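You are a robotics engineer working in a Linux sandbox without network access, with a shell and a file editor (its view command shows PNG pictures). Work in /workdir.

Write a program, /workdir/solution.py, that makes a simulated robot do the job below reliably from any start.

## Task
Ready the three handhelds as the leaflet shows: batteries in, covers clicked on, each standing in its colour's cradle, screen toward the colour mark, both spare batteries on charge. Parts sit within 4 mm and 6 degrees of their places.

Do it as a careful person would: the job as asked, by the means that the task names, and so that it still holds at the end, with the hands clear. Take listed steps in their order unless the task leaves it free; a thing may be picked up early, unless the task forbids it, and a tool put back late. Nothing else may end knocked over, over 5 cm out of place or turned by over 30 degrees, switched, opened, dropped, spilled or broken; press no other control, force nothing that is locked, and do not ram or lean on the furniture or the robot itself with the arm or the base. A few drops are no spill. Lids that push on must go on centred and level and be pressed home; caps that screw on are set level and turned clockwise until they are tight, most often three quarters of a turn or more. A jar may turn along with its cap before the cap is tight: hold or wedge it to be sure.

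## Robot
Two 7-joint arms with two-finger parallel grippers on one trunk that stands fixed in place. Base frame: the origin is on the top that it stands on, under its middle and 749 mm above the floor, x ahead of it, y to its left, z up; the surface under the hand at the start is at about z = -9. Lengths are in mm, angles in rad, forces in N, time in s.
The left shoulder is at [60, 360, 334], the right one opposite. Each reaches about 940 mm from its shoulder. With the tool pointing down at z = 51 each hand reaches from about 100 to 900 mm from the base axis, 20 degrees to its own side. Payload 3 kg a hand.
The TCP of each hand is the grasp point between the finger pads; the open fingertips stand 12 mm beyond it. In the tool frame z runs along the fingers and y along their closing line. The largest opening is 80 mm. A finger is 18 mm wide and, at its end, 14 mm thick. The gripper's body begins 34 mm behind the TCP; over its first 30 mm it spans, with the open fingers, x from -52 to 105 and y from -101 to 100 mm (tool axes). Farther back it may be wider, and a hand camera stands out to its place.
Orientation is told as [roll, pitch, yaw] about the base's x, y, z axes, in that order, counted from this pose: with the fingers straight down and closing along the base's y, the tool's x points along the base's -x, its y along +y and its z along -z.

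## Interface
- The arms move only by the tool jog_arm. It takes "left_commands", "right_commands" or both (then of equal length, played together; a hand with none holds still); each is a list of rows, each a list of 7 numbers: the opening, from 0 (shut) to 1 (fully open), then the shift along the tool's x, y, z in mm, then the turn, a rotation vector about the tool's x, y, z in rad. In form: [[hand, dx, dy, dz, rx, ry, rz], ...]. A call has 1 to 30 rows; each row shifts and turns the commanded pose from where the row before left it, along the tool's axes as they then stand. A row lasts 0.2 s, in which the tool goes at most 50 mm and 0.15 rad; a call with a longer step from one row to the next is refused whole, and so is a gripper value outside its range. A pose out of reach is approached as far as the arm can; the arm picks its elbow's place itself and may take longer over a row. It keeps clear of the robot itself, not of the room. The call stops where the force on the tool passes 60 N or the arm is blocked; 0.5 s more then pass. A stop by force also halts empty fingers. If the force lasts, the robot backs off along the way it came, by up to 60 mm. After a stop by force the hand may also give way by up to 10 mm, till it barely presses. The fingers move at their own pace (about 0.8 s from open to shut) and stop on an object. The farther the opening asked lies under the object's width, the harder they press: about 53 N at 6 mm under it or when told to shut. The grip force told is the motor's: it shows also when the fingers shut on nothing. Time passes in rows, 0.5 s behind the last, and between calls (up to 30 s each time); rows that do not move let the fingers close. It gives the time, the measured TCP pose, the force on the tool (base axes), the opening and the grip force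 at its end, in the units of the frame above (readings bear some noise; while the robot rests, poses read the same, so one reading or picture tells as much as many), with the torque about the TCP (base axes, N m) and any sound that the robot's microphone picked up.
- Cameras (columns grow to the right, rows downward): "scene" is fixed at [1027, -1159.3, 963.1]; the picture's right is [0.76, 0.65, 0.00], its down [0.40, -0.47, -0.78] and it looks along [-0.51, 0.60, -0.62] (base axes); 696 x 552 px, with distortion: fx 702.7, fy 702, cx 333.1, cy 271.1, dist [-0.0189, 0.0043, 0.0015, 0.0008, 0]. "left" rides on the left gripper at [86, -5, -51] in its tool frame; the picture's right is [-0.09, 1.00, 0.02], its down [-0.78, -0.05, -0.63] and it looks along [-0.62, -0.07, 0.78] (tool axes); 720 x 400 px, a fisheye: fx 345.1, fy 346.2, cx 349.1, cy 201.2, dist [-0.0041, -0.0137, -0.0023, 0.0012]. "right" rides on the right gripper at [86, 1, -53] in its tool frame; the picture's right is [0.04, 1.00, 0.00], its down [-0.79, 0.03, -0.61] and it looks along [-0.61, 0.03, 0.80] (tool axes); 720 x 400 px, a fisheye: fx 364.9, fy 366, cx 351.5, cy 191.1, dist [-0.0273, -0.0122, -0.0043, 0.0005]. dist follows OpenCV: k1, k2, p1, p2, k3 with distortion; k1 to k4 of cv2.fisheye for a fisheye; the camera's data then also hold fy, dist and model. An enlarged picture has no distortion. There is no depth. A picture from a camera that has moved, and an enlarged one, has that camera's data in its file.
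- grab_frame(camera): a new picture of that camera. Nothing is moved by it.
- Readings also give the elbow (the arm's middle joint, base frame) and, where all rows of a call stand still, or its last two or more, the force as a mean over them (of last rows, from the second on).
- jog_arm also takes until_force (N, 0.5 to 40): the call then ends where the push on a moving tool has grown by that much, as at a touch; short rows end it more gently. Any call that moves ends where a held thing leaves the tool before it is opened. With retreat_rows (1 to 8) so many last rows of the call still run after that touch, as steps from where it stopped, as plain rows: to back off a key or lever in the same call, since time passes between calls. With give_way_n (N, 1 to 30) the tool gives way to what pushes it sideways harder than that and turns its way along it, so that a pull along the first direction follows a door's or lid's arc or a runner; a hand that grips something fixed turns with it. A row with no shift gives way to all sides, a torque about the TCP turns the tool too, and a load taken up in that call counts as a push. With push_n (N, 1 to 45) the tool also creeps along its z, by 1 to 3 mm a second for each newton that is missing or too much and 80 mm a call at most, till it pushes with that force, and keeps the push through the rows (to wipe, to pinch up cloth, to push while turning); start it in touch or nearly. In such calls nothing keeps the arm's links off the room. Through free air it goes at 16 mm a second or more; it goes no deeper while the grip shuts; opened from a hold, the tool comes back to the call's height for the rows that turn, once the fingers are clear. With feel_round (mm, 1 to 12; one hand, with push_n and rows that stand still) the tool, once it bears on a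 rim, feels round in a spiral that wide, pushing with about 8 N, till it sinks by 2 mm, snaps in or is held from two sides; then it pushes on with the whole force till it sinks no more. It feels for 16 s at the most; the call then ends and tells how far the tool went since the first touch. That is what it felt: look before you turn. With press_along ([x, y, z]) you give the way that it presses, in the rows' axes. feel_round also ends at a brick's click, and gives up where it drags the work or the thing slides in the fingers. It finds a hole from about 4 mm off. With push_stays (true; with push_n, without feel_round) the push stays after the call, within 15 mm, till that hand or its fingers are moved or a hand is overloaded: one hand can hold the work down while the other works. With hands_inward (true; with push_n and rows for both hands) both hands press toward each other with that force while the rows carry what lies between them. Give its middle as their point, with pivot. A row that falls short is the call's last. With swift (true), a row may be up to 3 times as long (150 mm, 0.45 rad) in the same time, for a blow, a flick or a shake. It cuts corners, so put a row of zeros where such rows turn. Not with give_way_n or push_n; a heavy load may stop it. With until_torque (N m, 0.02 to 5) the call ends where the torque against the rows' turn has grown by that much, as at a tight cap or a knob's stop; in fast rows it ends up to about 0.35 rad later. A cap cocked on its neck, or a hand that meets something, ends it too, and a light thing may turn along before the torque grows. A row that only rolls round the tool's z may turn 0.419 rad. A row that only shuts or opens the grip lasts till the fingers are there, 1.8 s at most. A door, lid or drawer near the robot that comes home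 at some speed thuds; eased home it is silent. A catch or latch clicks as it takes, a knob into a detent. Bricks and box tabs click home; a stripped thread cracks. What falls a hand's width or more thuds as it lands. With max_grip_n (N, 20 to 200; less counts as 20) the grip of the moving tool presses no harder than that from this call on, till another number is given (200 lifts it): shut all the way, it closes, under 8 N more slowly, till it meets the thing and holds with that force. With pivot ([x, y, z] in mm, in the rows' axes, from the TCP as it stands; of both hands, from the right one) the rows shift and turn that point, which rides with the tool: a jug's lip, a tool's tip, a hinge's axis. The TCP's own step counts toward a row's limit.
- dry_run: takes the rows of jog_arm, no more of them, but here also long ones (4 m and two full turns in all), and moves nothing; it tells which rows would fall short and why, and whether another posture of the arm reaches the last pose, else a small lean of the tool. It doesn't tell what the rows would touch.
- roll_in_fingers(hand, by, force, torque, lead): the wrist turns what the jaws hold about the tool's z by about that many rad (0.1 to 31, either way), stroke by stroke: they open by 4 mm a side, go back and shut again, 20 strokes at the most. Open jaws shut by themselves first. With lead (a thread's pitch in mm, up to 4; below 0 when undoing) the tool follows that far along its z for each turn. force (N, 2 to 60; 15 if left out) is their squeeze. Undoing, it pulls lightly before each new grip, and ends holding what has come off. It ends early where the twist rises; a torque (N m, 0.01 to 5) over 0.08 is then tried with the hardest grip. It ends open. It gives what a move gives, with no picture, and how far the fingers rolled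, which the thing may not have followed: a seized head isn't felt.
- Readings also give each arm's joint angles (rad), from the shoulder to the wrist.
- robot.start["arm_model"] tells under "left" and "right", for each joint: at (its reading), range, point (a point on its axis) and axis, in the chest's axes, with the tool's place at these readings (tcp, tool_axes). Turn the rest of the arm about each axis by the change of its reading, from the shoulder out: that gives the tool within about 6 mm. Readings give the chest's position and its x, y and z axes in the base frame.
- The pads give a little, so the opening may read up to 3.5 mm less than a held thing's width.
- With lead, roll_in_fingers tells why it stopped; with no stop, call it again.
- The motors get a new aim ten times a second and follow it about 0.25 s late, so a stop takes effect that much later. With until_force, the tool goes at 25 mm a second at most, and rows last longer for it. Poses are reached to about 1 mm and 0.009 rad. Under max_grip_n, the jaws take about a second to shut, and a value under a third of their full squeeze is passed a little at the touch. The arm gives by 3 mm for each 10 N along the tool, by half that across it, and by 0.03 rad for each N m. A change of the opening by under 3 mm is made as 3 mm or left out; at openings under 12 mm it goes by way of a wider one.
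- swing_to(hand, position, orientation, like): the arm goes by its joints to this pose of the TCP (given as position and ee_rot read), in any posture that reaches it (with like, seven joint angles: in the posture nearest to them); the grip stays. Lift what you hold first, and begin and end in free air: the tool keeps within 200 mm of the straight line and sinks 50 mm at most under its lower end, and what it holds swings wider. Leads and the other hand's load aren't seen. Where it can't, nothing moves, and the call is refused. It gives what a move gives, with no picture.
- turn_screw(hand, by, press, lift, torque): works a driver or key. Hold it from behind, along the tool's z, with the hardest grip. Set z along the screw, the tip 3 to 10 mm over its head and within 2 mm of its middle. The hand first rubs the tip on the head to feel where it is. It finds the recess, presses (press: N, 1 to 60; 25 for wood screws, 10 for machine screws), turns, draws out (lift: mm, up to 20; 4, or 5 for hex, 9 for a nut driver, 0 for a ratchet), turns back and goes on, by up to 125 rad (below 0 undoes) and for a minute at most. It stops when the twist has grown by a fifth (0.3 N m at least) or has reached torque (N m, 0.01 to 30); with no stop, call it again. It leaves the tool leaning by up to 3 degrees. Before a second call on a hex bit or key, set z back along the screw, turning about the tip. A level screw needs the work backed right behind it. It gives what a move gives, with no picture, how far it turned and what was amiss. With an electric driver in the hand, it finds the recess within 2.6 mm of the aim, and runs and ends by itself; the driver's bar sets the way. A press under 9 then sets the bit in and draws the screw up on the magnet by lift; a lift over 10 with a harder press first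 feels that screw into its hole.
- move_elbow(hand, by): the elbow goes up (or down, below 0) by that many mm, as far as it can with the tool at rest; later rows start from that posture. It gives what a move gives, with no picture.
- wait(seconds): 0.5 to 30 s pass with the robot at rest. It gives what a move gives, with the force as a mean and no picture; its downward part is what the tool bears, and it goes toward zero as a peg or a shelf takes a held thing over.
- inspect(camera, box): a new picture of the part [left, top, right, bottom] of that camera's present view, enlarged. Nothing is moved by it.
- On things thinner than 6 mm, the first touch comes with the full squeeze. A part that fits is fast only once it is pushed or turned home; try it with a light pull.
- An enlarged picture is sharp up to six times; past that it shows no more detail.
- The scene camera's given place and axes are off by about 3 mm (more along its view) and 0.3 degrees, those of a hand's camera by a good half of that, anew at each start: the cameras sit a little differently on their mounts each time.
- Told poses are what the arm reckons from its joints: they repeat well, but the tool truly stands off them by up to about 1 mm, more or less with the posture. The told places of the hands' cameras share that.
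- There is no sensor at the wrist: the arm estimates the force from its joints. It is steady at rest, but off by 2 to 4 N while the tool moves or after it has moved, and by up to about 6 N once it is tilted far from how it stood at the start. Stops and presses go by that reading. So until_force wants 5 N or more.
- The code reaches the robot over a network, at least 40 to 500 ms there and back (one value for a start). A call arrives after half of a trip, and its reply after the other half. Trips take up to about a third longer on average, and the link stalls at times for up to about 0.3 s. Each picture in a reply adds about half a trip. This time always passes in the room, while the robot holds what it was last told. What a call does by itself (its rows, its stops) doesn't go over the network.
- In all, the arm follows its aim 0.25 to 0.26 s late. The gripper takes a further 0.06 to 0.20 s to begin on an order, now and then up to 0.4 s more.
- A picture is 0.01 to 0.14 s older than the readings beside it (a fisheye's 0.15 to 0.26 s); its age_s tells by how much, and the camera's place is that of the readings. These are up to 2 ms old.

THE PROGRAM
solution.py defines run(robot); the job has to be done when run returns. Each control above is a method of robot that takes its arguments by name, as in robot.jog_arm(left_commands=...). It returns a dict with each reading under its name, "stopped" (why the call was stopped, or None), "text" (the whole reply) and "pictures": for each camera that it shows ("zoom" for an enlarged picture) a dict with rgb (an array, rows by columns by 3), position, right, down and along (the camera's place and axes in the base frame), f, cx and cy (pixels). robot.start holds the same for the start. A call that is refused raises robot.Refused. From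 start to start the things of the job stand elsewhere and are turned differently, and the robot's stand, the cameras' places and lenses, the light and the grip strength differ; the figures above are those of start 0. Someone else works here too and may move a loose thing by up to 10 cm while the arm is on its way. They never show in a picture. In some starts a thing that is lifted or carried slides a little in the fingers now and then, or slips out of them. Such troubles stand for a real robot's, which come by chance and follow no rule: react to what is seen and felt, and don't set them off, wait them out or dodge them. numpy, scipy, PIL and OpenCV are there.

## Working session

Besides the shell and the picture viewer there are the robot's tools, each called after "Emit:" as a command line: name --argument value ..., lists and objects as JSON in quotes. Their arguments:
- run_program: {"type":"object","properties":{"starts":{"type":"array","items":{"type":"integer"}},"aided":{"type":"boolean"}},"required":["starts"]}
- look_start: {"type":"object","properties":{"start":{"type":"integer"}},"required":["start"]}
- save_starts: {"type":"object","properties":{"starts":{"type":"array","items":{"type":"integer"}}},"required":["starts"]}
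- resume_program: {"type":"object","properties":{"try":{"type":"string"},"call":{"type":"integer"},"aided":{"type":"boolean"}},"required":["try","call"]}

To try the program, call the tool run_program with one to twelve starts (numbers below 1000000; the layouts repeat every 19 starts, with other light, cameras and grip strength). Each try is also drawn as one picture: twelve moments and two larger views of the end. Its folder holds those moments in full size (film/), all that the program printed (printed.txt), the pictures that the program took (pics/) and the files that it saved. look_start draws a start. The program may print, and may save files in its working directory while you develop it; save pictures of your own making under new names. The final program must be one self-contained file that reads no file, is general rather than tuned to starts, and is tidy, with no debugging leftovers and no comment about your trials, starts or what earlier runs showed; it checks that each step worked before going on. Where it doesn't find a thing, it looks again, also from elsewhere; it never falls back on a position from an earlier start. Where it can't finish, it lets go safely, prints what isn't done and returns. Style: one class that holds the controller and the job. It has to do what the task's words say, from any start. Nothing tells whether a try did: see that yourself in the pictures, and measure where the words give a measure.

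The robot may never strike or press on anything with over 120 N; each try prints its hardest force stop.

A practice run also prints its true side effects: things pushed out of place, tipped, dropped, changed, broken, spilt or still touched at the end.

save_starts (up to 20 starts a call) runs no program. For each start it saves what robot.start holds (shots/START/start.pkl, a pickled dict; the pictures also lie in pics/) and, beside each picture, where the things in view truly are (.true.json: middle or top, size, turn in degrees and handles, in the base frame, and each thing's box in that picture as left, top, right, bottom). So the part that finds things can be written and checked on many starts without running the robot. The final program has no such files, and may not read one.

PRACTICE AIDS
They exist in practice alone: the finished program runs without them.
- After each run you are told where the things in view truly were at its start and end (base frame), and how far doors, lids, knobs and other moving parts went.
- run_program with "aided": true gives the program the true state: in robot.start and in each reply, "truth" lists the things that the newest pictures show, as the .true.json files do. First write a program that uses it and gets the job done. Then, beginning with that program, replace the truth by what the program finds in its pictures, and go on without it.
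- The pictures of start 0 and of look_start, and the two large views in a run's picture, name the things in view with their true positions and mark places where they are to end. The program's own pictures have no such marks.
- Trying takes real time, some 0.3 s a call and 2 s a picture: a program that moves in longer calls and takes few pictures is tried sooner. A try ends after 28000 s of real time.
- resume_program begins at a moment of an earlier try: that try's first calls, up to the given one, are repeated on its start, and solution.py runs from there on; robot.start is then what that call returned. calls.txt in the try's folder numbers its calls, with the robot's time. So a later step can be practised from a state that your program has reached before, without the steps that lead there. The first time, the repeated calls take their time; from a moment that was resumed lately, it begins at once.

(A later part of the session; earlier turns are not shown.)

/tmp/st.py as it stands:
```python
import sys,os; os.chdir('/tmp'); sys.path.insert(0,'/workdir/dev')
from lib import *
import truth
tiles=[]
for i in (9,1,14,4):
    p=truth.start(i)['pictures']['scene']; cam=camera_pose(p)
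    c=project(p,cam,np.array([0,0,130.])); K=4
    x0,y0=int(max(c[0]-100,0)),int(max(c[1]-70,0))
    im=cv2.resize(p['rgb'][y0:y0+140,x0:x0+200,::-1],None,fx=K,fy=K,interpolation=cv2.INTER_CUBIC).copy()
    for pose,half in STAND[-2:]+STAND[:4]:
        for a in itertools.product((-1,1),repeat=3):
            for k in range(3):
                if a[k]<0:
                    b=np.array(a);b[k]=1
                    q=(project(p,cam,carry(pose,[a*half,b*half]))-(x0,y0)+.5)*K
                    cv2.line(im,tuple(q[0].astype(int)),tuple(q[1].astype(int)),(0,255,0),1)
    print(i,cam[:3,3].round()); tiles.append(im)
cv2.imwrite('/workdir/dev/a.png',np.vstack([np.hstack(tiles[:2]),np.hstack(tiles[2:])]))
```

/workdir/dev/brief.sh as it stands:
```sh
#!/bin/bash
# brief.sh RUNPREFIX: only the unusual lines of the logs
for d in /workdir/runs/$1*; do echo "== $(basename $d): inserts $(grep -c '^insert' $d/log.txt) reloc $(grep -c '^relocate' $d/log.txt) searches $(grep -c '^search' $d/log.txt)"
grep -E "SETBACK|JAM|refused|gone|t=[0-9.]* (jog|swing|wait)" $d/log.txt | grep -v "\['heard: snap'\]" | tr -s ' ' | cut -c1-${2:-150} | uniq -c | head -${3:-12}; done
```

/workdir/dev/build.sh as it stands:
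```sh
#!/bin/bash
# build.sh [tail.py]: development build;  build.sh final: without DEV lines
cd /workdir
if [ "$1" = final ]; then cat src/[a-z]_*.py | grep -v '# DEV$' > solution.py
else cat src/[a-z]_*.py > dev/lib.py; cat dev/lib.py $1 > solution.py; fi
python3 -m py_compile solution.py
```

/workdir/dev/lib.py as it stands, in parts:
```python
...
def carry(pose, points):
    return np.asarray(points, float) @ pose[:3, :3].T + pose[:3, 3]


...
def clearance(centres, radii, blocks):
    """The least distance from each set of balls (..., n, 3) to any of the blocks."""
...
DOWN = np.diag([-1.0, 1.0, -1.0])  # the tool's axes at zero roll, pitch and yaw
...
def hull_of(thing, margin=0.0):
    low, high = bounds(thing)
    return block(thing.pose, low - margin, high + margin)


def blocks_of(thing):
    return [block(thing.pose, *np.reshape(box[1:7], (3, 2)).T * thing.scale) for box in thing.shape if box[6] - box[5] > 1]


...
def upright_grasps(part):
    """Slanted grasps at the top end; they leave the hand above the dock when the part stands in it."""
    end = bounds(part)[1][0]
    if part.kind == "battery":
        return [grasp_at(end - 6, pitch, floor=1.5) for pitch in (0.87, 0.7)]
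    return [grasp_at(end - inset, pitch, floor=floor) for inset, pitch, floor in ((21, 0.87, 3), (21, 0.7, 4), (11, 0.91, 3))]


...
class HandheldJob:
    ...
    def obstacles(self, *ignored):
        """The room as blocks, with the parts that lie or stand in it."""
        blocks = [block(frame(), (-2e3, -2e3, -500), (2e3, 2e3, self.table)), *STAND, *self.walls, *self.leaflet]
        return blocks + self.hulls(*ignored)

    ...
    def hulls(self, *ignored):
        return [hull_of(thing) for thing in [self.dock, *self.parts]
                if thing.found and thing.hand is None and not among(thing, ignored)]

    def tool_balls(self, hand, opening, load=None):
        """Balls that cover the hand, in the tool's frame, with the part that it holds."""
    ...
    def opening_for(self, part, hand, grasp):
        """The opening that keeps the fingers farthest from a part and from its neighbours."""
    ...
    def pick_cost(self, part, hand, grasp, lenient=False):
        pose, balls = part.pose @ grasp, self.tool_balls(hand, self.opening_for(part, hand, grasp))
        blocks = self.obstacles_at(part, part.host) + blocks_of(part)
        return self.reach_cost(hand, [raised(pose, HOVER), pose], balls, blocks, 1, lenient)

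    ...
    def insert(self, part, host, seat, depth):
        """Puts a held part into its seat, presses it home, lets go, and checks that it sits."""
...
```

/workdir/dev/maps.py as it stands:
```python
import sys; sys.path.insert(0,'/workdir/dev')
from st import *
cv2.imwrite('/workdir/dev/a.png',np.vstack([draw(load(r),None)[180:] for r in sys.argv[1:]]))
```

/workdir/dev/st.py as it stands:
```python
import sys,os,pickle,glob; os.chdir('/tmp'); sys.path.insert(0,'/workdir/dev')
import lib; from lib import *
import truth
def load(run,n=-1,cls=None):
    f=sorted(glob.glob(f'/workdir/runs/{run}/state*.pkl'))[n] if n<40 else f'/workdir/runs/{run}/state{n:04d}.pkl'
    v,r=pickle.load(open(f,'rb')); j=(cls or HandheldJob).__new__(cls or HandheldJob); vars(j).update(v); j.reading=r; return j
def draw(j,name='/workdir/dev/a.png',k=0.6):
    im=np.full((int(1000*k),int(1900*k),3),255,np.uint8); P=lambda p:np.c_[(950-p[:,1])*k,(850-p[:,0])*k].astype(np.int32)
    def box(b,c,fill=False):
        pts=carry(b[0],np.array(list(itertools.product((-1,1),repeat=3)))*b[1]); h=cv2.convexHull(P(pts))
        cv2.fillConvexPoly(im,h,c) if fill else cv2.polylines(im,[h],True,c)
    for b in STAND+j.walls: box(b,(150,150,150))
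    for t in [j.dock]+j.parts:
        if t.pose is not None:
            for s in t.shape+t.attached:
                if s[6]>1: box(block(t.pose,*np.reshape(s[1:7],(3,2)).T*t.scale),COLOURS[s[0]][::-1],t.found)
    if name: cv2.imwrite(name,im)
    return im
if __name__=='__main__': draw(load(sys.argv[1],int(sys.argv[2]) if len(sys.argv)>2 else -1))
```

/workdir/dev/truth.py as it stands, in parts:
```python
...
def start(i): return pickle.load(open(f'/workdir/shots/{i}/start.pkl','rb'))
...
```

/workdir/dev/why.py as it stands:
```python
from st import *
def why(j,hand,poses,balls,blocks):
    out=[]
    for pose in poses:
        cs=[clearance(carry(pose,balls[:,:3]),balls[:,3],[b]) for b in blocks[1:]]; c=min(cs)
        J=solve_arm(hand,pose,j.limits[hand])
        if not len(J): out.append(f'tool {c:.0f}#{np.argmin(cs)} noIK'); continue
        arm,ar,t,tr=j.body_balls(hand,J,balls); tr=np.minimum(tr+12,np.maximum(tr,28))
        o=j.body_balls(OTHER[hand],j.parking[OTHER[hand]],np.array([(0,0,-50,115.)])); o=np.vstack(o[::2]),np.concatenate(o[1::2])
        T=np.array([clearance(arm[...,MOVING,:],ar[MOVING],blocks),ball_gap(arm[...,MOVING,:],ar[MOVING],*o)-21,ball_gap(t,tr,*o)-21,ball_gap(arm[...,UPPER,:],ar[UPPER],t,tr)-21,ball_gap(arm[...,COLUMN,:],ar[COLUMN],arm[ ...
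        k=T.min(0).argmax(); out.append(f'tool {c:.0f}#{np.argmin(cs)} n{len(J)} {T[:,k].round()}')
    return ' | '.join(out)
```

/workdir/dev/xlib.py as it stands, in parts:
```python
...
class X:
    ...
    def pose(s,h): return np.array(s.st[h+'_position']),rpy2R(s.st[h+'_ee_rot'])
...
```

Emit:
run_program --starts '[49,58,55,56,50,57,41,42,43,44,47,54]'

```text
start 49: the program ran to its end; ended at 707 s after 418 calls; force stops 0; side effects: none; picture: runs/025_start49/film.png
truly, at the start (base frame, mm): red handheld middle [394.0, 584.0, 14.0], turned 171.0 degrees; battery middle [79.0, 480.0, 6.0], turned -121.0 degrees; yellow handheld middle [246.0, 307.0, 14.0], turned 172.0 degrees; battery middle [318.0, -124.0, 6.0], turned -86.0 degrees; blue handheld middle [179.0, 66.0, 14.0], turned 173.0 degrees; battery middle [338.0, 402.0, 6.0], turned -161.0 degrees; battery middle [300.0, 94.0, 6.0], turned -81.0 degrees; battery middle [532.0, -27.0, 6.0], turned 79.0 degrees; battery cover middle [358.0, -215.0, 7.0], turned -138.0 degrees; battery cover middle [246.0, 440.0, 7.0], turned -86.0 degrees; battery cover middle [348.0, -12.0, 7.0], turned 58.0 degrees; leaflet middle [650.0, 310.0, 135.0], turned -106.0 degrees
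truly, at the end (base frame, mm): red handheld middle [450.0, 397.0, 95.0], turned 87.0 degrees; battery middle [435.0, 125.0, 42.0], turned -93.0 degrees; yellow handheld middle [445.0, 301.0, 95.0], turned 87.0 degrees; blue handheld middle [441.0, 206.0, 95.0], turned 87.0 degrees; battery middle [432.0, 62.0, 42.0], turned -93.0 degrees; battery cover middle [458.0, 397.0, 83.0], turned -93.0 degrees; battery cover middle [448.0, 205.0, 83.0], turned -93.0 degrees

start 58: the program ran to its end; ended at 906 s after 524 calls; force stops 0; side effects: none; picture: runs/025_start58/film.png
truly, at the start (base frame, mm): red handheld middle [301.0, -186.0, 8.0], turned 89.0 degrees; battery middle [255.0, -102.0, -1.0], turned 44.0 degrees; yellow handheld middle [280.0, 11.0, 8.0], turned -74.0 degrees; battery middle [325.0, -399.0, -1.0], turned 36.0 degrees; blue handheld middle [248.0, -274.0, 8.0], turned 83.0 degrees; battery middle [437.0, -641.0, -1.0], turned 16.0 degrees; battery middle [455.0, -522.0, -1.0], turned 26.0 degrees; battery middle [403.0, 219.0, -1.0], turned 124.0 degrees; battery cover middle [132.0, 219.0, 0.0], turned 101.0 degrees; battery cover middle [112.0, 70.0, 0.0], turned 59.0 degrees; battery cover middle [362.0, -522.0, 0.0], turned -166.0 degrees; leaflet middle [629.0, -261.0, 125.0], turned -79.0 degrees
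truly, at the end (base frame, mm): red handheld middle [422.0, 6.0, 89.0], turned 93.0 degrees; yellow handheld middle [431.0, -89.0, 89.0], turned 92.0 degrees; battery middle [325.0, -399.0, -1.0], turned 36.0 degrees; blue handheld middle [430.0, -186.0, 89.0], turned 92.0 degrees; battery middle [437.0, -641.0, -1.0], turned 16.0 degrees; battery cover middle [437.0, -186.0, 76.0], turned 92.0 degrees; battery cover middle [429.0, 6.0, 76.0], turned 93.0 degrees; battery cover middle [437.0, -89.0, 76.0], turned -88.0 degrees
Stopped, as no hand gets at the parts. Not done: the blue handheld in its cradle, a spare battery, a spare battery.

start 55: the program ran to its end; ended at 851 s after 478 calls; force stops 0; side effects: none; picture: runs/025_start55/film.png
truly, at the start (base frame, mm): red handheld middle [290.0, 53.0, 6.0], turned -98.0 degrees; battery middle [392.0, 326.0, -2.0], turned -146.0 degrees; yellow handheld middle [209.0, -139.0, 6.0], turned -157.0 degrees; battery middle [275.0, -307.0, -2.0], turned -75.0 degrees; blue handheld middle [267.0, 175.0, 6.0], turned -119.0 degrees; battery middle [495.0, -204.0, -2.0], turned 13.0 degrees; battery middle [128.0, 33.0, -2.0], turned 36.0 degrees; battery middle [183.0, -333.0, -2.0], turned 54.0 degrees; battery cover middle [0.0, 180.0, -1.0], turned 111.0 degrees; battery cover middle [200.0, 501.0, -1.0], turned 99.0 degrees; battery cover middle [458.0, -287.0, -1.0], turned 84.0 degrees; leaflet middle [614.0, 90.0, 128.0], turned -96.0 degrees
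truly, at the end (base frame, mm): red handheld middle [407.0, 211.0, 83.0], turned 94.0 degrees; yellow handheld middle [412.0, 120.0, 83.0], turned 95.0 degrees; blue handheld middle [419.0, 29.0, 83.0], turned 94.0 degrees; battery middle [424.0, -108.0, 33.0], turned -87.0 degrees; battery middle [420.0, -48.0, 33.0], turned -86.0 degrees; battery cover middle [426.0, 29.0, 71.0], turned -86.0 degrees

start 56: the program ran to its end; ended at 866 s after 507 calls; force stops 0; side effects: none; picture: runs/025_start56/film.png
truly, at the start (base frame, mm): red handheld middle [244.0, 321.0, 11.0], turned 142.0 degrees; battery middle [152.0, 646.0, 3.0], turned 88.0 degrees; yellow handheld middle [256.0, 85.0, 11.0], turned 114.0 degrees; battery middle [97.0, 47.0, 3.0], turned 107.0 degrees; blue handheld middle [283.0, 210.0, 11.0], turned -77.0 degrees; battery middle [231.0, -189.0, 3.0], turned 138.0 degrees; battery middle [107.0, 244.0, 3.0], turned 167.0 degrees; battery middle [301.0, -98.0, 3.0], turned -151.0 degrees; battery cover middle [386.0, -198.0, 4.0], turned -76.0 degrees; battery cover middle [244.0, 520.0, 4.0], turned -62.0 degrees; battery cover middle [88.0, -195.0, 4.0], turned 145.0 degrees; leaflet middle [586.0, 239.0, 120.0], turned -92.0 degrees
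truly, at the end (base frame, mm): red handheld middle [391.0, 353.0, 83.0], turned 95.0 degrees; yellow handheld middle [399.0, 267.0, 83.0], turned 96.0 degrees; battery middle [412.0, 109.0, 36.0], turned -85.0 degrees; blue handheld middle [407.0, 181.0, 83.0], turned 96.0 degrees; battery middle [417.0, 53.0, 36.0], turned -84.0 degrees; battery cover middle [398.0, 353.0, 72.0], turned 95.0 degrees; battery cover middle [414.0, 182.0, 72.0], turned 96.0 degrees

start 50: the program ran to its end; ended at 760 s after 446 calls; force stops 0; side effects: none; picture: runs/025_start50/film.png
truly, at the start (base frame, mm): red handheld middle [208.0, 226.0, 10.0], turned 131.0 degrees; battery middle [452.0, -205.0, 2.0], turned 73.0 degrees; yellow handheld middle [294.0, -124.0, 10.0], turned -74.0 degrees; blue handheld middle [305.0, 9.0, 10.0], turned -96.0 degrees; battery middle [231.0, -227.0, 2.0], turned 144.0 degrees; battery middle [378.0, 523.0, 2.0], turned 71.0 degrees; battery middle [320.0, 317.0, 2.0], turned 103.0 degrees; battery cover middle [543.0, -291.0, 3.0], turned 19.0 degrees; battery cover middle [330.0, -290.0, 3.0], turned -61.0 degrees; leaflet middle [682.0, -2.0, 121.0], turned -85.0 degrees
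truly, at the end (base frame, mm): red handheld middle [417.0, 229.0, 86.0], turned 97.0 degrees; yellow handheld middle [428.0, 139.0, 86.0], turned 97.0 degrees; battery middle [445.0, -27.0, 36.0], turned -83.0 degrees; blue handheld middle [440.0, 49.0, 86.0], turned 97.0 degrees; battery middle [452.0, -87.0, 36.0], turned 97.0 degrees; battery cover middle [447.0, 50.0, 75.0], turned -83.0 degrees; battery cover middle [424.0, 230.0, 75.0], turned 97.0 degrees; battery cover middle [435.0, 140.0, 75.0], turned 97.0 degrees

start 57: the program ran to its end; ended at 721 s after 403 calls; force stops 1, the hardest at 60 N; side effects: none; picture: runs/025_start57/film.png
truly, at the start (base frame, mm): red handheld middle [411.0, -348.0, 6.0], turned -58.0 degrees; battery middle [388.0, -506.0, -2.0], turned 132.0 degrees; yellow handheld middle [236.0, -224.0, 6.0], turned -26.0 degrees; battery middle [640.0, -433.0, -2.0], turned -71.0 degrees; blue handheld middle [268.0, -464.0, 6.0], turned -114.0 degrees; battery middle [596.0, -549.0, -2.0], turned 39.0 degrees; battery middle [123.0, 83.0, -2.0], turned 132.0 degrees; battery middle [485.0, -533.0, -2.0], turned -34.0 degrees; battery cover middle [493.0, -624.0, -2.0], turned 21.0 degrees; battery cover middle [209.0, -92.0, -2.0], turned -60.0 degrees; battery cover middle [130.0, -210.0, -2.0], turned 148.0 degrees; leaflet middle [544.0, 58.0, 129.0], turned -34.0 degrees
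truly, at the end (base frame, mm): red handheld middle [353.0, -75.0, 83.0], turned 131.0 degrees; battery middle [558.0, -321.0, 32.0], turned 130.0 degrees; yellow handheld middle [413.0, -144.0, 83.0], turned 130.0 degrees; blue handheld middle [471.0, -214.0, 83.0], turned 130.0 degrees; battery middle [519.0, -275.0, 32.0], turned 130.0 degrees; battery cover middle [477.0, -210.0, 71.0], turned -50.0 degrees; battery cover middle [418.0, -139.0, 71.0], turned 130.0 degrees; battery cover middle [359.0, -70.0, 71.0], turned -49.0 degrees

start 41: the program ran to its end; ended at 714 s after 428 calls; force stops 0; side effects: none; picture: runs/025_start41/film.png
truly, at the start (base frame, mm): red handheld middle [140.0, 1.0, 10.0], turned 2.0 degrees; battery middle [302.0, -241.0, 2.0], turned 115.0 degrees; yellow handheld middle [200.0, -140.0, 10.0], turned 91.0 degrees; battery middle [237.0, -358.0, 2.0], turned 173.0 degrees; blue handheld middle [293.0, 31.0, 10.0], turned -87.0 degrees; battery middle [341.0, -98.0, 2.0], turned -24.0 degrees; battery middle [296.0, 224.0, 2.0], turned 1.0 degrees; battery middle [411.0, -466.0, 2.0], turned 66.0 degrees; battery cover middle [415.0, 354.0, 3.0], turned 77.0 degrees; battery cover middle [200.0, 133.0, 3.0], turned 38.0 degrees; battery cover middle [399.0, -323.0, 3.0], turned 85.0 degrees; leaflet middle [655.0, 71.0, 139.0], turned -93.0 degrees
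truly, at the end (base frame, mm): red handheld middle [422.0, 117.0, 87.0], turned 93.0 degrees; yellow handheld middle [427.0, 26.0, 87.0], turned 92.0 degrees; battery middle [431.0, -142.0, 37.0], turned -87.0 degrees; blue handheld middle [431.0, -65.0, 87.0], turned 92.0 degrees; battery middle [434.0, -203.0, 37.0], turned -88.0 degrees; battery cover middle [430.0, 117.0, 75.0], turned -87.0 degrees; battery cover middle [438.0, -65.0, 75.0], turned -88.0 degrees; battery cover middle [434.0, 26.0, 75.0], turned 92.0 degrees

start 42: the program ran to its end; ended at 782 s after 460 calls; force stops 0; side effects: none; picture: runs/025_start42/film.png
truly, at the start (base frame, mm): red handheld middle [255.0, 194.0, 3.0], turned 74.0 degrees; battery middle [293.0, -124.0, -4.0], turned 178.0 degrees; yellow handheld middle [160.0, 57.0, 3.0], turned 85.0 degrees; battery middle [297.0, 74.0, -4.0], turned 173.0 degrees; blue handheld middle [265.0, 283.0, 3.0], turned -107.0 degrees; battery middle [250.0, -212.0, -4.0], turned -61.0 degrees; battery middle [506.0, -120.0, -4.0], turned 66.0 degrees; battery middle [87.0, -103.0, -4.0], turned 8.0 degrees; battery cover middle [354.0, 426.0, -3.0], turned 17.0 degrees; battery cover middle [208.0, 487.0, -3.0], turned -96.0 degrees; battery cover middle [249.0, 662.0, -3.0], turned -101.0 degrees; leaflet middle [597.0, 116.0, 113.0], turned -79.0 degrees
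truly, at the end (base frame, mm): red handheld middle [400.0, 313.0, 74.0], turned 91.0 degrees; yellow handheld middle [402.0, 229.0, 74.0], turned 91.0 degrees; blue handheld middle [405.0, 146.0, 74.0], turned 92.0 degrees; battery middle [405.0, 76.0, 27.0], turned -88.0 degrees; battery middle [406.0, 20.0, 27.0], turned -89.0 degrees; battery cover middle [406.0, 313.0, 63.0], turned 91.0 degrees; battery cover middle [411.0, 146.0, 63.0], turned 92.0 degrees

start 43: the program ran to its end; ended at 732 s after 410 calls; force stops 0; side effects: none; picture: runs/025_start43/film.png
truly, at the start (base frame, mm): battery middle [262.0, -308.0, 0.0], turned 77.0 degrees; yellow handheld middle [265.0, 8.0, 8.0], turned 130.0 degrees; battery middle [456.0, -416.0, 0.0], turned 154.0 degrees; blue handheld middle [296.0, -176.0, 8.0], turned -100.0 degrees; battery middle [294.0, 207.0, 0.0], turned -27.0 degrees; battery middle [511.0, -286.0, 0.0], turned -47.0 degrees; battery middle [313.0, -472.0, 0.0], turned 78.0 degrees; battery cover middle [357.0, -402.0, 1.0], turned -14.0 degrees; battery cover middle [298.0, 315.0, 1.0], turned 37.0 degrees; battery cover middle [420.0, 293.0, 1.0], turned -57.0 degrees; leaflet middle [644.0, 99.0, 137.0], turned -93.0 degrees
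truly, at the end (base frame, mm): red handheld middle [445.0, 113.0, 81.0], turned 88.0 degrees; battery middle [433.0, -136.0, 33.0], turned -92.0 degrees; yellow handheld middle [442.0, 26.0, 81.0], turned 88.0 degrees; blue handheld middle [438.0, -62.0, 81.0], turned 88.0 degrees; battery middle [431.0, -195.0, 33.0], turned -92.0 degrees; battery cover middle [445.0, -62.0, 70.0], turned 88.0 degrees; battery cover middle [448.0, 25.0, 70.0], turned -92.0 degrees; battery cover middle [452.0, 113.0, 70.0], turned 88.0 degrees

start 44: the program ran to its end; ended at 744 s after 433 calls; force stops 0; side effects: none; picture: runs/025_start44/film.png
truly, at the start (base frame, mm): red handheld middle [373.0, -338.0, 11.0], turned 24.0 degrees; battery middle [234.0, -125.0, 4.0], turned -31.0 degrees; yellow handheld middle [241.0, 200.0, 11.0], turned -94.0 degrees; battery middle [82.0, -125.0, 4.0], turned -66.0 degrees; blue handheld middle [263.0, 60.0, 11.0], turned -95.0 degrees; battery middle [320.0, -96.0, 4.0], turned -140.0 degrees; battery middle [312.0, -18.0, 4.0], turned -101.0 degrees; battery middle [129.0, 472.0, 4.0], turned 125.0 degrees; battery cover middle [85.0, 172.0, 5.0], turned 134.0 degrees; battery cover middle [237.0, 299.0, 5.0], turned 153.0 degrees; battery cover middle [308.0, -452.0, 5.0], turned 32.0 degrees; leaflet middle [659.0, 35.0, 139.0], turned -77.0 degrees
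truly, at the end (base frame, mm): red handheld middle [401.0, 221.0, 82.0], turned 94.0 degrees; battery middle [405.0, 221.0, 71.0], turned 94.0 degrees; yellow handheld middle [407.0, 135.0, 82.0], turned 95.0 degrees; battery middle [420.0, -76.0, 36.0], turned 95.0 degrees; blue handheld middle [414.0, 51.0, 82.0], turned 95.0 degrees; battery middle [415.0, -19.0, 36.0], turned 95.0 degrees; battery cover middle [408.0, 221.0, 72.0], turned 94.0 degrees; battery cover middle [420.0, 52.0, 72.0], turned -85.0 degrees

start 47: the program ran to its end; ended at 491 s after 332 calls; force stops 0; side effects: none; picture: runs/025_start47/film.png
truly, at the start (base frame, mm): red handheld middle [232.0, 133.0, 13.0], turned 45.0 degrees; battery middle [302.0, -199.0, 6.0], turned -161.0 degrees; yellow handheld middle [231.0, 4.0, 13.0], turned -98.0 degrees; battery middle [443.0, -413.0, 6.0], turned -28.0 degrees; blue handheld middle [206.0, -103.0, 13.0], turned 94.0 degrees; battery middle [211.0, -186.0, 6.0], turned -16.0 degrees; battery middle [473.0, 286.0, 6.0], turned -51.0 degrees; battery middle [298.0, -298.0, 6.0], turned 47.0 degrees; battery cover middle [229.0, 324.0, 7.0], turned -33.0 degrees; battery cover middle [254.0, 411.0, 7.0], turned -19.0 degrees; battery cover middle [305.0, -411.0, 7.0], turned 160.0 degrees; leaflet middle [663.0, -32.0, 137.0], turned -93.0 degrees
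truly, at the end (base frame, mm): red handheld middle [234.0, 135.0, 13.0], turned 45.0 degrees; battery middle [302.0, -199.0, 6.0], turned -161.0 degrees; yellow handheld middle [232.0, 3.0, 13.0], turned -98.0 degrees; blue handheld middle [207.0, -103.0, 13.0], turned 94.0 degrees; battery middle [298.0, -298.0, 6.0], turned 47.0 degrees; battery cover middle [221.0, 4.0, 20.0], turned -97.0 degrees; battery cover middle [218.0, -102.0, 20.0], turned -86.0 degrees; battery cover middle [242.0, 127.0, 20.0], turned -135.0 degrees
Stopped, as the fingers don't get down beside the yellow handheld. Not done: the red handheld in its cradle, the yellow handheld in its cradle, the blue handheld in its cradle, a spare battery, a spare battery.

start 54: the program ran to its end; ended at 754 s after 441 calls; force stops 0; side effects: none; picture: runs/025_start54/film.png
truly, at the start (base frame, mm): red handheld middle [143.0, 217.0, 13.0], turned -89.0 degrees; battery middle [109.0, -187.0, 5.0], turned -163.0 degrees; yellow handheld middle [214.0, 83.0, 13.0], turned 67.0 degrees; battery middle [287.0, -135.0, 5.0], turned -47.0 degrees; blue handheld middle [135.0, -41.0, 13.0], turned 99.0 degrees; battery middle [-13.0, -216.0, 5.0], turned -4.0 degrees; battery middle [464.0, -233.0, 5.0], turned -9.0 degrees; battery middle [366.0, -212.0, 5.0], turned -121.0 degrees; battery cover middle [394.0, 299.0, 6.0], turned -117.0 degrees; battery cover middle [254.0, 294.0, 6.0], turned 55.0 degrees; battery cover middle [321.0, 465.0, 6.0], turned -171.0 degrees; leaflet middle [611.0, 66.0, 131.0], turned -89.0 degrees
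truly, at the end (base frame, mm): red handheld middle [409.0, 200.0, 86.0], turned 83.0 degrees; battery middle [370.0, -99.0, 38.0], turned 83.0 degrees; yellow handheld middle [399.0, 115.0, 86.0], turned 83.0 degrees; blue handheld middle [389.0, 29.0, 86.0], turned 83.0 degrees; battery middle [377.0, -42.0, 38.0], turned 83.0 degrees; battery cover middle [395.0, 28.0, 75.0], turned 83.0 degrees; battery cover middle [416.0, 200.0, 75.0], turned -97.0 degrees
```

```bash
cd /workdir; dev/brief.sh 025 130 8; grep -h ^final runs/025*/log.txt | awk '{print $(NF-6),$(NF-5),$(NF-3),$(NF-1)}' | tr '\n' ';'
```

```text
== 025_start41: inserts 11 reloc 5 searches 6
      1  refused right [[0.02, -0.76, 1.1, 2.73, -2.13, -0.51, 1.33], [-0.06, 0.02, 1.04, 2.2, -1.08, 0.56, -0.48]]
      1  refused right [[0.02, -0.76, 1.1, 2.73, -2.13, -0.51, 1.33], [-0.02, -0.37, 1.07, 2.46, -1.6, 0.03, 0.43]]
      1  t=448.6 jog_arm ['stopped in row 6 (right hand): the held thing left the tool; the commanded pose is now the measured one']
      1 SETBACK the blue handheld isn't in the fingers
      1  refused right [[-0.3, 0.3, -0.18, 2.43, 0.45, 1.09, 0.21], [-0.03, -0.24, 0.56, 2.87, -2.09, 0.53, -3.46]]
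      1  refused right [[-0.17, 0.03, 0.19, 2.65, -0.82, 0.81, -1.63], [-0.03, -0.24, 0.56, 2.87, -2.09, 0.53, -3.46]]
== 025_start42: inserts 11 reloc 6 searches 10
      1  refused left [[1.52, -0.34, -1.13, 2.97, 1.18, 0.63, 1.54], [0.04, 0.25, 0.79, 2.62, 2.65, -0.38, 0.99]]
      1  refused left [[0.78, -0.04, -0.17, 2.79, 1.91, 0.13, 1.27], [0.04, 0.25, 0.79, 2.62, 2.65, -0.38, 0.99]]
      1 SETBACK the cover or a part near it has been moved
      1 SETBACK the fingers don't get down beside the battery
      1  gone battery sup 0.00 cov 1.00
      1  refused left [[0.53, 0.41, 0.52, 1.77, 0.55, 1.13, 1.23], [2.16, 0.47, -1.3, 2.6, -1.92, 0.28, -3.38]]
      1  refused left [[1.35, 0.44, -0.39, 2.18, -0.68, 0.71, -1.08], [2.16, 0.47, -1.3, 2.6, -1.92, 0.28, -3.38]]
      1  refused left [[1.27, -0.01, -0.59, 2.16, -0.51, 0.84, -1.46], [2.14, 0.59, -1.24, 2.5, -1.63, 0.2, -3.58]]
== 025_start43: inserts 11 reloc 4 searches 4
      1  refused left [[0.51, 0.67, 0.94, 2.26, -1.16, 1.52, -0.18], [-0.1, 0.24, 0.8, 2.29, 0.15, 1.99, -2.42]]
      1  refused right [[2.53, 0.42, -1.15, 2.31, -1.11, 0.76, -3.07], [2.48, 0.79, -1.97, 2.55, -2.3, -0.25, -3.19]]
== 025_start44: inserts 11 reloc 5 searches 6
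      1  refused right [[0.37, 0.29, -0.9, 2.66, -2.47, -0.38, -0.14], [0.41, 0.17, -0.11, 2.59, -1.26, 0.1, -1.0]]
== 025_start47: inserts 6 reloc 2 searches 9
      1 SETBACK the fingers missed the battery
      1  refused right [[0.57, 0.26, -0.95, 2.69, -2.51, -0.36, 0.96], [0.82, 0.29, -0.4, 2.51, -1.3, 0.06, -0.06]]
      8 SETBACK the fingers don't get down beside the yellow handheld
== 025_start49: inserts 12 reloc 4 searches 7
      1 SETBACK something lies under the yellow handheld
      1  t=229.5 swing_to ['stopped (left hand): the held thing left the tool; the commanded pose is now the measured one']
      1 SETBACK the left arm was stopped on its way
      1  refused left [[-0.92, 0.09, 0.57, 2.79, -1.74, 0.65, -0.44], [-0.41, 0.16, 0.38, 1.99, -0.11, 1.88, -3.19]]
      1  refused left [[-0.13, -0.07, 0.6, 2.15, 0.3, 1.06, -1.25], [-1.08, -0.44, 1.86, 2.53, -2.06, 0.26, -3.38]]
      1  refused left [[-0.6, -0.26, 1.23, 2.34, -0.88, 0.66, -2.31], [-1.08, -0.44, 1.86, 2.53, -2.06, 0.26, -3.38]]
      1 SETBACK no hand gets at the parts
== 025_start50: inserts 13 reloc 5 searches 10
      1 SETBACK the cover or a part near it has been moved
      1 SETBACK the cover has shifted in the fingers
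      1  refused left [[-0.58, 0.09, -0.18, 2.86, 1.89, 0.81, 0.25], [0.63, -1.2, -1.27, 2.72, 2.17, -0.49, -0.22]]
      1  t=696.4 swing_to ['stopped (right hand): the held thing left the tool; the commanded pose is now the measured one']
      1 SETBACK the right arm was stopped on its way
      1  refused right [[1.04, 0.04, 0.25, 2.84, -0.19, 0.96, -0.06], [2.16, 0.39, -1.47, 2.39, -1.82, 0.28, -3.49]]
== 025_start54: inserts 12 reloc 4 searches 8
      1  refused right [[-0.13, 0.26, 0.05, 2.53, 0.35, 1.19, 0.17], [0.04, 0.31, 0.48, 2.29, 0.29, 1.17, -2.68]]
      1  t=580.4 swing_to ['stopped (right hand): the held thing left the tool; the commanded pose is now the measured one']
      1 SETBACK the right arm was stopped on its way
      1  refused right [[0.08, 0.34, 0.04, 2.4, 0.23, 1.26, 0.13], [0.39, 0.28, 0.13, 2.29, 0.39, 1.2, -2.76]]
== 025_start55: inserts 11 reloc 5 searches 8
      1  refused left [[-0.19, 0.14, -0.76, 2.83, -2.72, -0.23, -1.2], [0.27, 0.1, -0.28, 2.82, -1.39, 0.02, -1.74]]
      1  t=652.1 jog_arm ['stopped in row 2 (left hand): the held thing left the tool; the commanded pose is now the measured one']
      1 SETBACK the battery isn't in the fingers
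      1  refused right [[2.13, -0.03, -1.13, 2.09, -0.15, 0.66, -2.84], [2.55, 0.73, -1.96, 2.52, -2.37, -0.22, -3.15]]
      1  refused right [[2.34, 0.35, -1.55, 2.31, -1.26, 0.22, -2.99], [2.55, 0.73, -1.96, 2.52, -2.37, -0.22, -3.15]]
      1  refused right [[2.24, 0.36, -1.36, 2.27, -1.32, 0.32, -2.83], [2.46, 0.87, -1.92, 2.26, -2.46, -0.5, -2.95]]
      1  refused right [[2.24, 0.36, -1.36, 2.27, -1.32, 0.32, -2.83], [2.35, 0.62, -1.64, 2.27, -1.89, -0.09, -2.89]]
== 025_start56: inserts 11 reloc 6 searches 31
      1  refused right [[0.11, 0.22, 0.83, 2.71, 2.61, -0.32, 0.61], [0.95, 0.54, 0.26, 1.99, -0.23, 0.63, 1.15]]
      1  refused right [[0.11, 0.22, 0.83, 2.71, 2.61, -0.32, 0.61], [0.53, 0.38, 0.55, 2.35, 1.19, 0.15, 0.88]]
      1  refused left [[-0.02, 0.24, -0.86, 2.71, -2.57, -0.33, -0.92], [-0.69, 0.09, -0.07, 2.73, 0.03, 0.32, -1.31]]
      1  refused left [[-0.02, 0.24, -0.86, 2.71, -2.57, -0.33, -0.92], [-0.36, 0.17, -0.47, 2.72, -1.27, -0.01, -1.12]]
      1  refused left [[1.05, 0.19, 0.18, 2.32, -0.25, 1.31, -0.18], [2.22, 0.47, -1.43, 2.66, -1.93, 0.27, -3.38]]
      1  refused left [[1.52, 0.15, -0.66, 2.33, -0.22, 0.94, -1.2], [2.18, 0.61, -1.34, 2.55, -1.62, 0.16, -3.58]]
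      1  refused left [[1.85, 0.38, -1.0, 2.44, -0.92, 0.55, -2.39], [2.18, 0.61, -1.34, 2.55, -1.62, 0.16, -3.58]]
== 025_start57: inserts 12 reloc 6 searches 6
      1  t=81.1 jog_arm ['stopped in row 4 (right hand): the force on the tool passed its limit at 60 N (the readings are from after the s
      1 SETBACK the right arm can't reach
      1 SETBACK the blue handheld or a part near it has been moved
      1  refused right [[1.46, 0.26, -0.15, 2.52, 2.6, 0.38, 0.33], [0.69, -0.06, -0.11, 2.21, 1.2, 0.97, -1.39]]
== 025_start58: inserts 9 reloc 6 searches 49
      1  t=306.2 jog_arm ['stopped in row 5 (right hand): the held thing left the tool; the commanded pose is now the measured one']
      1 SETBACK the cover isn't in the fingers
      3 JAM
      1  refused left [[1.43, 0.3, -0.85, 2.65, -2.47, -0.36, 0.15], [1.01, 0.24, -0.23, 2.15, -1.29, 0.11, -0.7]]
      1 SETBACK the blue handheld isn't in the fingers
      7 SETBACK no hand gets at the parts
0.8 5 0.88 0.76;1.4 16 0.64 0.89;0.9 27 0.67 0.89;1.0 11 0.78 0.59;1.0 13 0.77 0.38;3.4 39 0.67 0.98;1.8 15 0.77 0.86;1.8 7 1.00 0.77;1.4 49 0.69 0.42;1.5 24 0.58 0.53;0.6 21 0.99 0.76;1.7 20 0.79 0.87;0.9 20 0.74 1.00;0.6 30 0.88 0.55;0.9 25 0.98 0.47;0.9 22 0.94 0.87;3.4 28 0.57 0.87;1.7 17 0.67 1.00;0.8 13 1.00 0.50;1.0 25 0.94 0.31;1.5 8 0.73 1.00;2.3 7 0.70 0.91;1.3 17 0.99 0.82;1.5 22 0.73 0.59;1.0 3 1.00 0.21;0.9 6 1.00 0.74;2.1 20 0.79 0.86;1.7 24 0.76 0.86;1.9 9 0.73 0.68;0.7 8 0.82 0.37;2.1 20 0.96 0.82;2.0 15 0.53 1.00;2.6 5 0.67 0.87;1.9 1 0.98 0.49;1.6 24 0.77 0.32;2.0 14 0.71 0.88;4.2 24 0.70 0.93;1.7 1 0.93 0.73;1.5 28 0.84 0.58;1.0 39 0.69 0.47;1.2 9 0.78 0.81;2.2 21 0.86 0.85;2.3 12 0.72 0.82;1.7 32 0.87 0.43;1.0 11 0.93 0.60;2.4 21 0.69 0.91;0.4 6 0.61 1.00;1.5 26 0.91 0.87;1.0 14 0.97 0.52;1.2 26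 1.00 0.21;
```

```bash
cd /workdir && grep -n -B14 -m2 "don't get down" runs/025_start47/log.txt | cut -c1-140; echo; grep -B22 -A14 "blue handheld isn't" runs/025_start58/log.txt | cut -c1-150
```

```text
127-    grip 47.1 of 47.7 [-0.39  0.34 -0.01] [ 0.2 -1.7  2.6]
128-insert cover t=367.9
129-  see cover d [ 0.64  0.64 -0.19] r [-1.  2.  2.] sup 0.88 cov 0.42 [33]
130-  see yellow handheld d [-1.45 -0.27 -0.14] r [0. 0. 1.] sup 0.98 cov 0.71 [34]
131-    lower [ 0.63 -0.32 -0.23] [3. 2. 3.]
132-    in [0.33 0.27 1.41] [0.5 0.  3.3]
133-    t=381.2 jog_arm ['heard: snap']
134-    press [ 0.4 -0.5 -1.3] [-3.6 -9.6 29.8] True
135-  see yellow handheld d [ 0.34 -0.49 -0.32] r [ 0.  0. -6.] sup 1.00 cov 1.00 [35]
136-  home [ 0.45 -0.57  0.03] tilt 0 sup 1.00 cov 1.00 [36]
137-choose cost 1.66 ('the yellow handheld in its cradle', 'left', array([232.,   3.,  13.]))
138-pick yellow handheld left t=385.9
139-  see yellow handheld d [-0.1  -0.38 -0.84] r [ 0.  0. -1.] sup 0.96 cov 1.00 [37]
140-    lower [ 0.19  0.2  -0.38] [ 1. -2.  2.]
141:SETBACK the fingers don't get down beside the yellow handheld
142-choose cost 1.66 ('the yellow handheld in its cradle', 'left', array([232.,   3.,  13.]))
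143-pick yellow handheld left t=405.7
144-  see yellow handheld d [0.48 0.24 0.31] r [ 0.  0. -0.] sup 0.96 cov 1.00 [38]
145-    lower [ 0.24 -0.19 -0.19] [ 1. -2.  1.]
146:SETBACK the fingers don't get down beside the yellow handheld

    in [ 0.04 -0.39 -0.67] [-0.7 -0.3  2.4]
    press [ 0.8 -0.3  1.3] [-2.1 -2.7 11.7] False
  home [ 0.04 -0.46 -0.75] tilt 4 sup 1.00 cov 0.72 [58]
choose cost inf None
relocate blue handheld left [ 260. -276.] -> [227. -84.] cost 2.46
pick blue handheld left t=706.9
  see blue handheld d [-0.58 -0.94  0.07] r [ 0.  0. -0.] sup 1.00 cov 0.36 [59]
    lower [-0.09  0.2   0.2 ] [0. 2. 4.]
    grip 59.7 of 59.5 [ 0.41  0.15 -0.71] [ 0.6  4.9 -0.8]
  see blue handheld d [-1.16 -0.32 -0.47] r [-3. -2.  2.] sup 1.00 cov 0.16 [60]
choose cost 1.49 ('the blue handheld in its cradle', 'right', array([227., -72.,   8.]))
pick blue handheld right t=749.8
  see blue handheld d [2.46 0.38 0.2 ] r [0. 0. 3.] sup 1.00 cov 1.00 [61]
    lower [ 0.75 -0.53  0.35] [-1. -1. -2.]
    grip 60.0 of 59.5 [ 0.99 -0.85  0.03] [-1.   0.4  0.7]
insert blue handheld t=773.2
    nod 0.55 45
  see blue handheld d [-1.44  4.21 -3.14] r [ 13. -27. -54.] sup 0.66 cov 0.92 [62]
  see blue handheld d [-0.41  5.34 -5.97] r [ 25. -65. -65.] sup 1.00 cov 0.92 [63]
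  see dock d [-0.2   0.1  -0.47] r [0. 0. 0.] sup 0.99 cov 0.20 [64]
    lower [-0.02 -0.35 -0.  ] [ 3. -2. -5.]
    in [-0.25 -0.5   0.09] [-2.6 -0.1  3.2]
SETBACK the blue handheld isn't in the fingers
search scene [ 429. -186.   -7.]
search right [ 429. -186.   -7.]
search scene [ 285. -156.   -7.]
search right [ 285. -156.   -7.]
search scene [ 301. -516.   -7.]
search right [ 301. -516.   -7.]
search scene [269. 203.  -7.]
search left [269. 203.  -7.]
search scene [ 111. -755.   -7.]
search right [ 111. -755.   -7.]
search scene [ 321. -745.   -7.]
search right [ 321. -745.   -7.]
search scene [ 531. -736.   -7.]
search right [ 531. -736.   -7.]
```

```bash
cd /workdir && grep -n -E "^ *(2[3-5][0-9]) " runs/025_start47/calls.txt | cut -c1-260 | awk -F'[ :]+' 'NR>0' | sed -n 1,3p; awk '{ if ($0 ~ /39[5-9]\.[0-9] s|40[0-6]\.[0-9] s/) print }' runs/025_start47/calls.txt | cut -c1-300 | head; python3 dev/maps.py 025_start47; ls runs/025_start47/film
```

```text
230:230 362.6 s jog_arm
231:231 364.2 s jog_arm
232:232 365.7 s jog_arm
251 397.3 s jog_arm
252 397.4 s inspect
253 397.6 s grab_frame
254 400.2 s jog_arm
255 401.0 s jog_arm
256 403.5 s jog_arm
257 405.7 s jog_arm
258 405.8 s inspect
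259 406.1 s grab_frame
00_0s.png
01_23s.png
02_46s.png
03_70s.png
04_93s.png
05_122s.png
06_167s.png
07_213s.png
08_269s.png
09_337s.png
10_419s.png
11_491s.png
```

View /workdir/runs/025_start47/film.png

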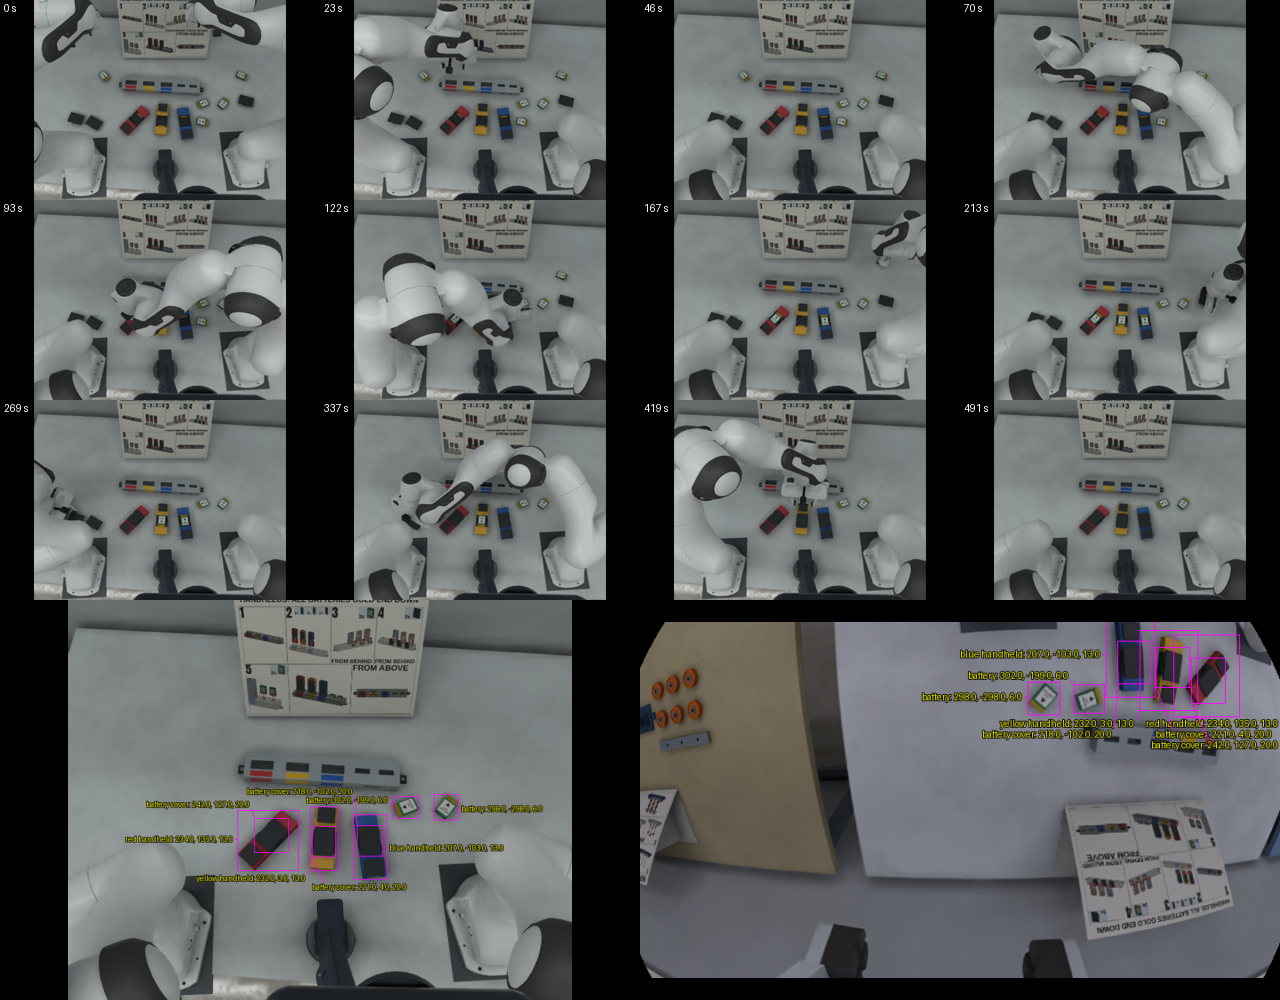

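```bash
cd /workdir && cat > /tmp/t.py <<'EOF'
import sys; sys.path.insert(0,'/workdir/dev')
from why import *
j=load('025_start47',385) if os.path.exists('/workdir/runs/025_start47/state0385.pkl') else load('025_start47')
p=[p for p in j.parts if p.name=='yellow handheld'][0]
print(j.table,p.pose[:3,3],p.scale)
for g in upright_grasps(p):
    balls=j.tool_balls('left',j.opening_for(p,'left',g)); c=carry(p.pose@g,balls[:,:3])
    print(j.pick_cost(p,'left',g),j.opening_for(p,'left',g))
    for name,bl in (('table',j.obstacles()[:1]),('dock',[hull_of(j.dock)]),('self',blocks_of(p)),('others',j.hulls(p,j.dock))):
        d=clearance(c[:,None],balls[:,3:],bl); print('  ',name,d.min().round(1),balls[d.argmin()])
EOF
python3 /tmp/t.py; cat > /tmp/tail.py <<'EOF'

def run(robot):
    print(robot.start["left_position"], robot.start["left_ee_rot"], robot.start["left_force"], robot.start["left_opening"])
    R = Rotation.from_euler("xyz", robot.start["left_ee_rot"]).as_matrix() @ DOWN
    d = R.T @ (0, 0, -3)
    for i in range(14):
        r = robot.jog_arm(left_commands=[[robot.start["left_opening"] / 80, *d, 0, 0, 0]])
        print(r["left_position"], r["left_force"], r["left_moment"])
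        if r["left_force"][2] > 14: break
    robot.inspect(camera="scene", box=[150, 150, 500, 450]); robot.grab_frame(camera="left"); robot.grab_frame(camera="right")
EOF
dev/build.sh /tmp/tail.py
```

```text
-0.013751100349983503 [220.80100565   4.46435332   0.28897484] 0.9549465655645484
inf 69.4770076716147
   table 4.1 [-7.         36.73850384 10.          2.        ]
   dock -8.3 [-48.  12. -81.   4.]
   self 7.0 [  0.         -42.73850384  -6.           9.        ]
   others 11.5 [  0.         -47.73850384 -16.           9.        ]
0.7681694286846494 69.4770076716147
   table 5.1 [-7.         36.73850384 10.          2.        ]
   dock 6.6 [-48.  12. -52.   4.]
   self 7.2 [ 0.         42.73850384 -6.          9.        ]
   others 11.4 [  0.         -47.73850384 -16.           9.        ]
inf 69.4770076716147
   table 4.1 [-7.         36.73850384 10.          2.        ]
   dock -12.2 [-48.  12. -81.   4.]
   self 7.0 [ 0.         42.73850384 -6.          9.        ]
   others 17.0 [  0.         -42.73850384  -6.           9.        ]
```

Emit:
resume_program --try "025_start47" --call 255

```text
start 47: the program ran to its end; ended at 407 s after 13 calls; force stops 0; side effects: the hand isn't clear of handheld blue; picture: runs/026_start47/film.png
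truly, at the start (base frame, mm): red handheld middle [232.0, 133.0, 13.0], turned 45.0 degrees; battery middle [302.0, -199.0, 6.0], turned -161.0 degrees; yellow handheld middle [231.0, 4.0, 13.0], turned -98.0 degrees; battery middle [443.0, -413.0, 6.0], turned -28.0 degrees; blue handheld middle [206.0, -103.0, 13.0], turned 94.0 degrees; battery middle [211.0, -186.0, 6.0], turned -16.0 degrees; battery middle [473.0, 286.0, 6.0], turned -51.0 degrees; battery middle [298.0, -298.0, 6.0], turned 47.0 degrees; battery cover middle [229.0, 324.0, 7.0], turned -33.0 degrees; battery cover middle [254.0, 411.0, 7.0], turned -19.0 degrees; battery cover middle [305.0, -411.0, 7.0], turned 160.0 degrees; leaflet middle [663.0, -32.0, 137.0], turned -93.0 degrees
truly, at the end (base frame, mm): red handheld middle [234.0, 134.0, 13.0], turned 45.0 degrees; battery middle [302.0, -199.0, 6.0], turned -161.0 degrees; yellow handheld middle [232.0, 3.0, 13.0], turned -98.0 degrees; blue handheld middle [208.0, -103.0, 13.0], turned 94.0 degrees; battery middle [298.0, -298.0, 6.0], turned 47.0 degrees; battery cover middle [221.0, 5.0, 21.0], turned -97.0 degrees; battery cover middle [219.0, -102.0, 20.0], turned -86.0 degrees; battery cover middle [242.0, 126.0, 20.0], turned -135.0 degrees; leaflet middle [663.0, -32.0, 137.0], turned -93.0 degrees
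[285.0, -4.6, 44.8] [0.0, 0.698, -0.139] [1.6, 1.0, 1.3] 69.2
[284.1, -4.7, 41.6] [0.1, 1.1, 0.0] [-0.36, 0.15, 0.21]
[284.8, -4.4, 39.4] [1.6, 0.3, -1.5] [-0.35, 0.39, 0.17]
[284.4, -4.7, 36.0] [-0.7, -0.1, 0.6] [-0.22, 0.13, 0.07]
[284.5, -4.4, 32.5] [0.7, -0.3, -0.1] [-0.1, 0.27, 0.1]
[284.5, -4.5, 29.9] [1.0, -0.6, 1.1] [-0.13, 0.26, -0.02]
[284.6, -4.4, 27.1] [0.2, -1.4, 1.0] [0.02, 0.18, 0.06]
[284.5, -4.5, 23.8] [1.9, -2.0, -0.3] [0.05, 0.37, -0.06]
[284.4, -4.8, 21.9] [-0.8, 1.2, 5.1] [-0.14, -0.11, 0.08]
[284.4, -5.2, 20.4] [-2.4, 2.5, 9.5] [-0.19, -0.5, 0.23]
[284.5, -5.3, 19.2] [-4.6, 2.1, 14.3] [-0.21, -1.05, 0.25]
```

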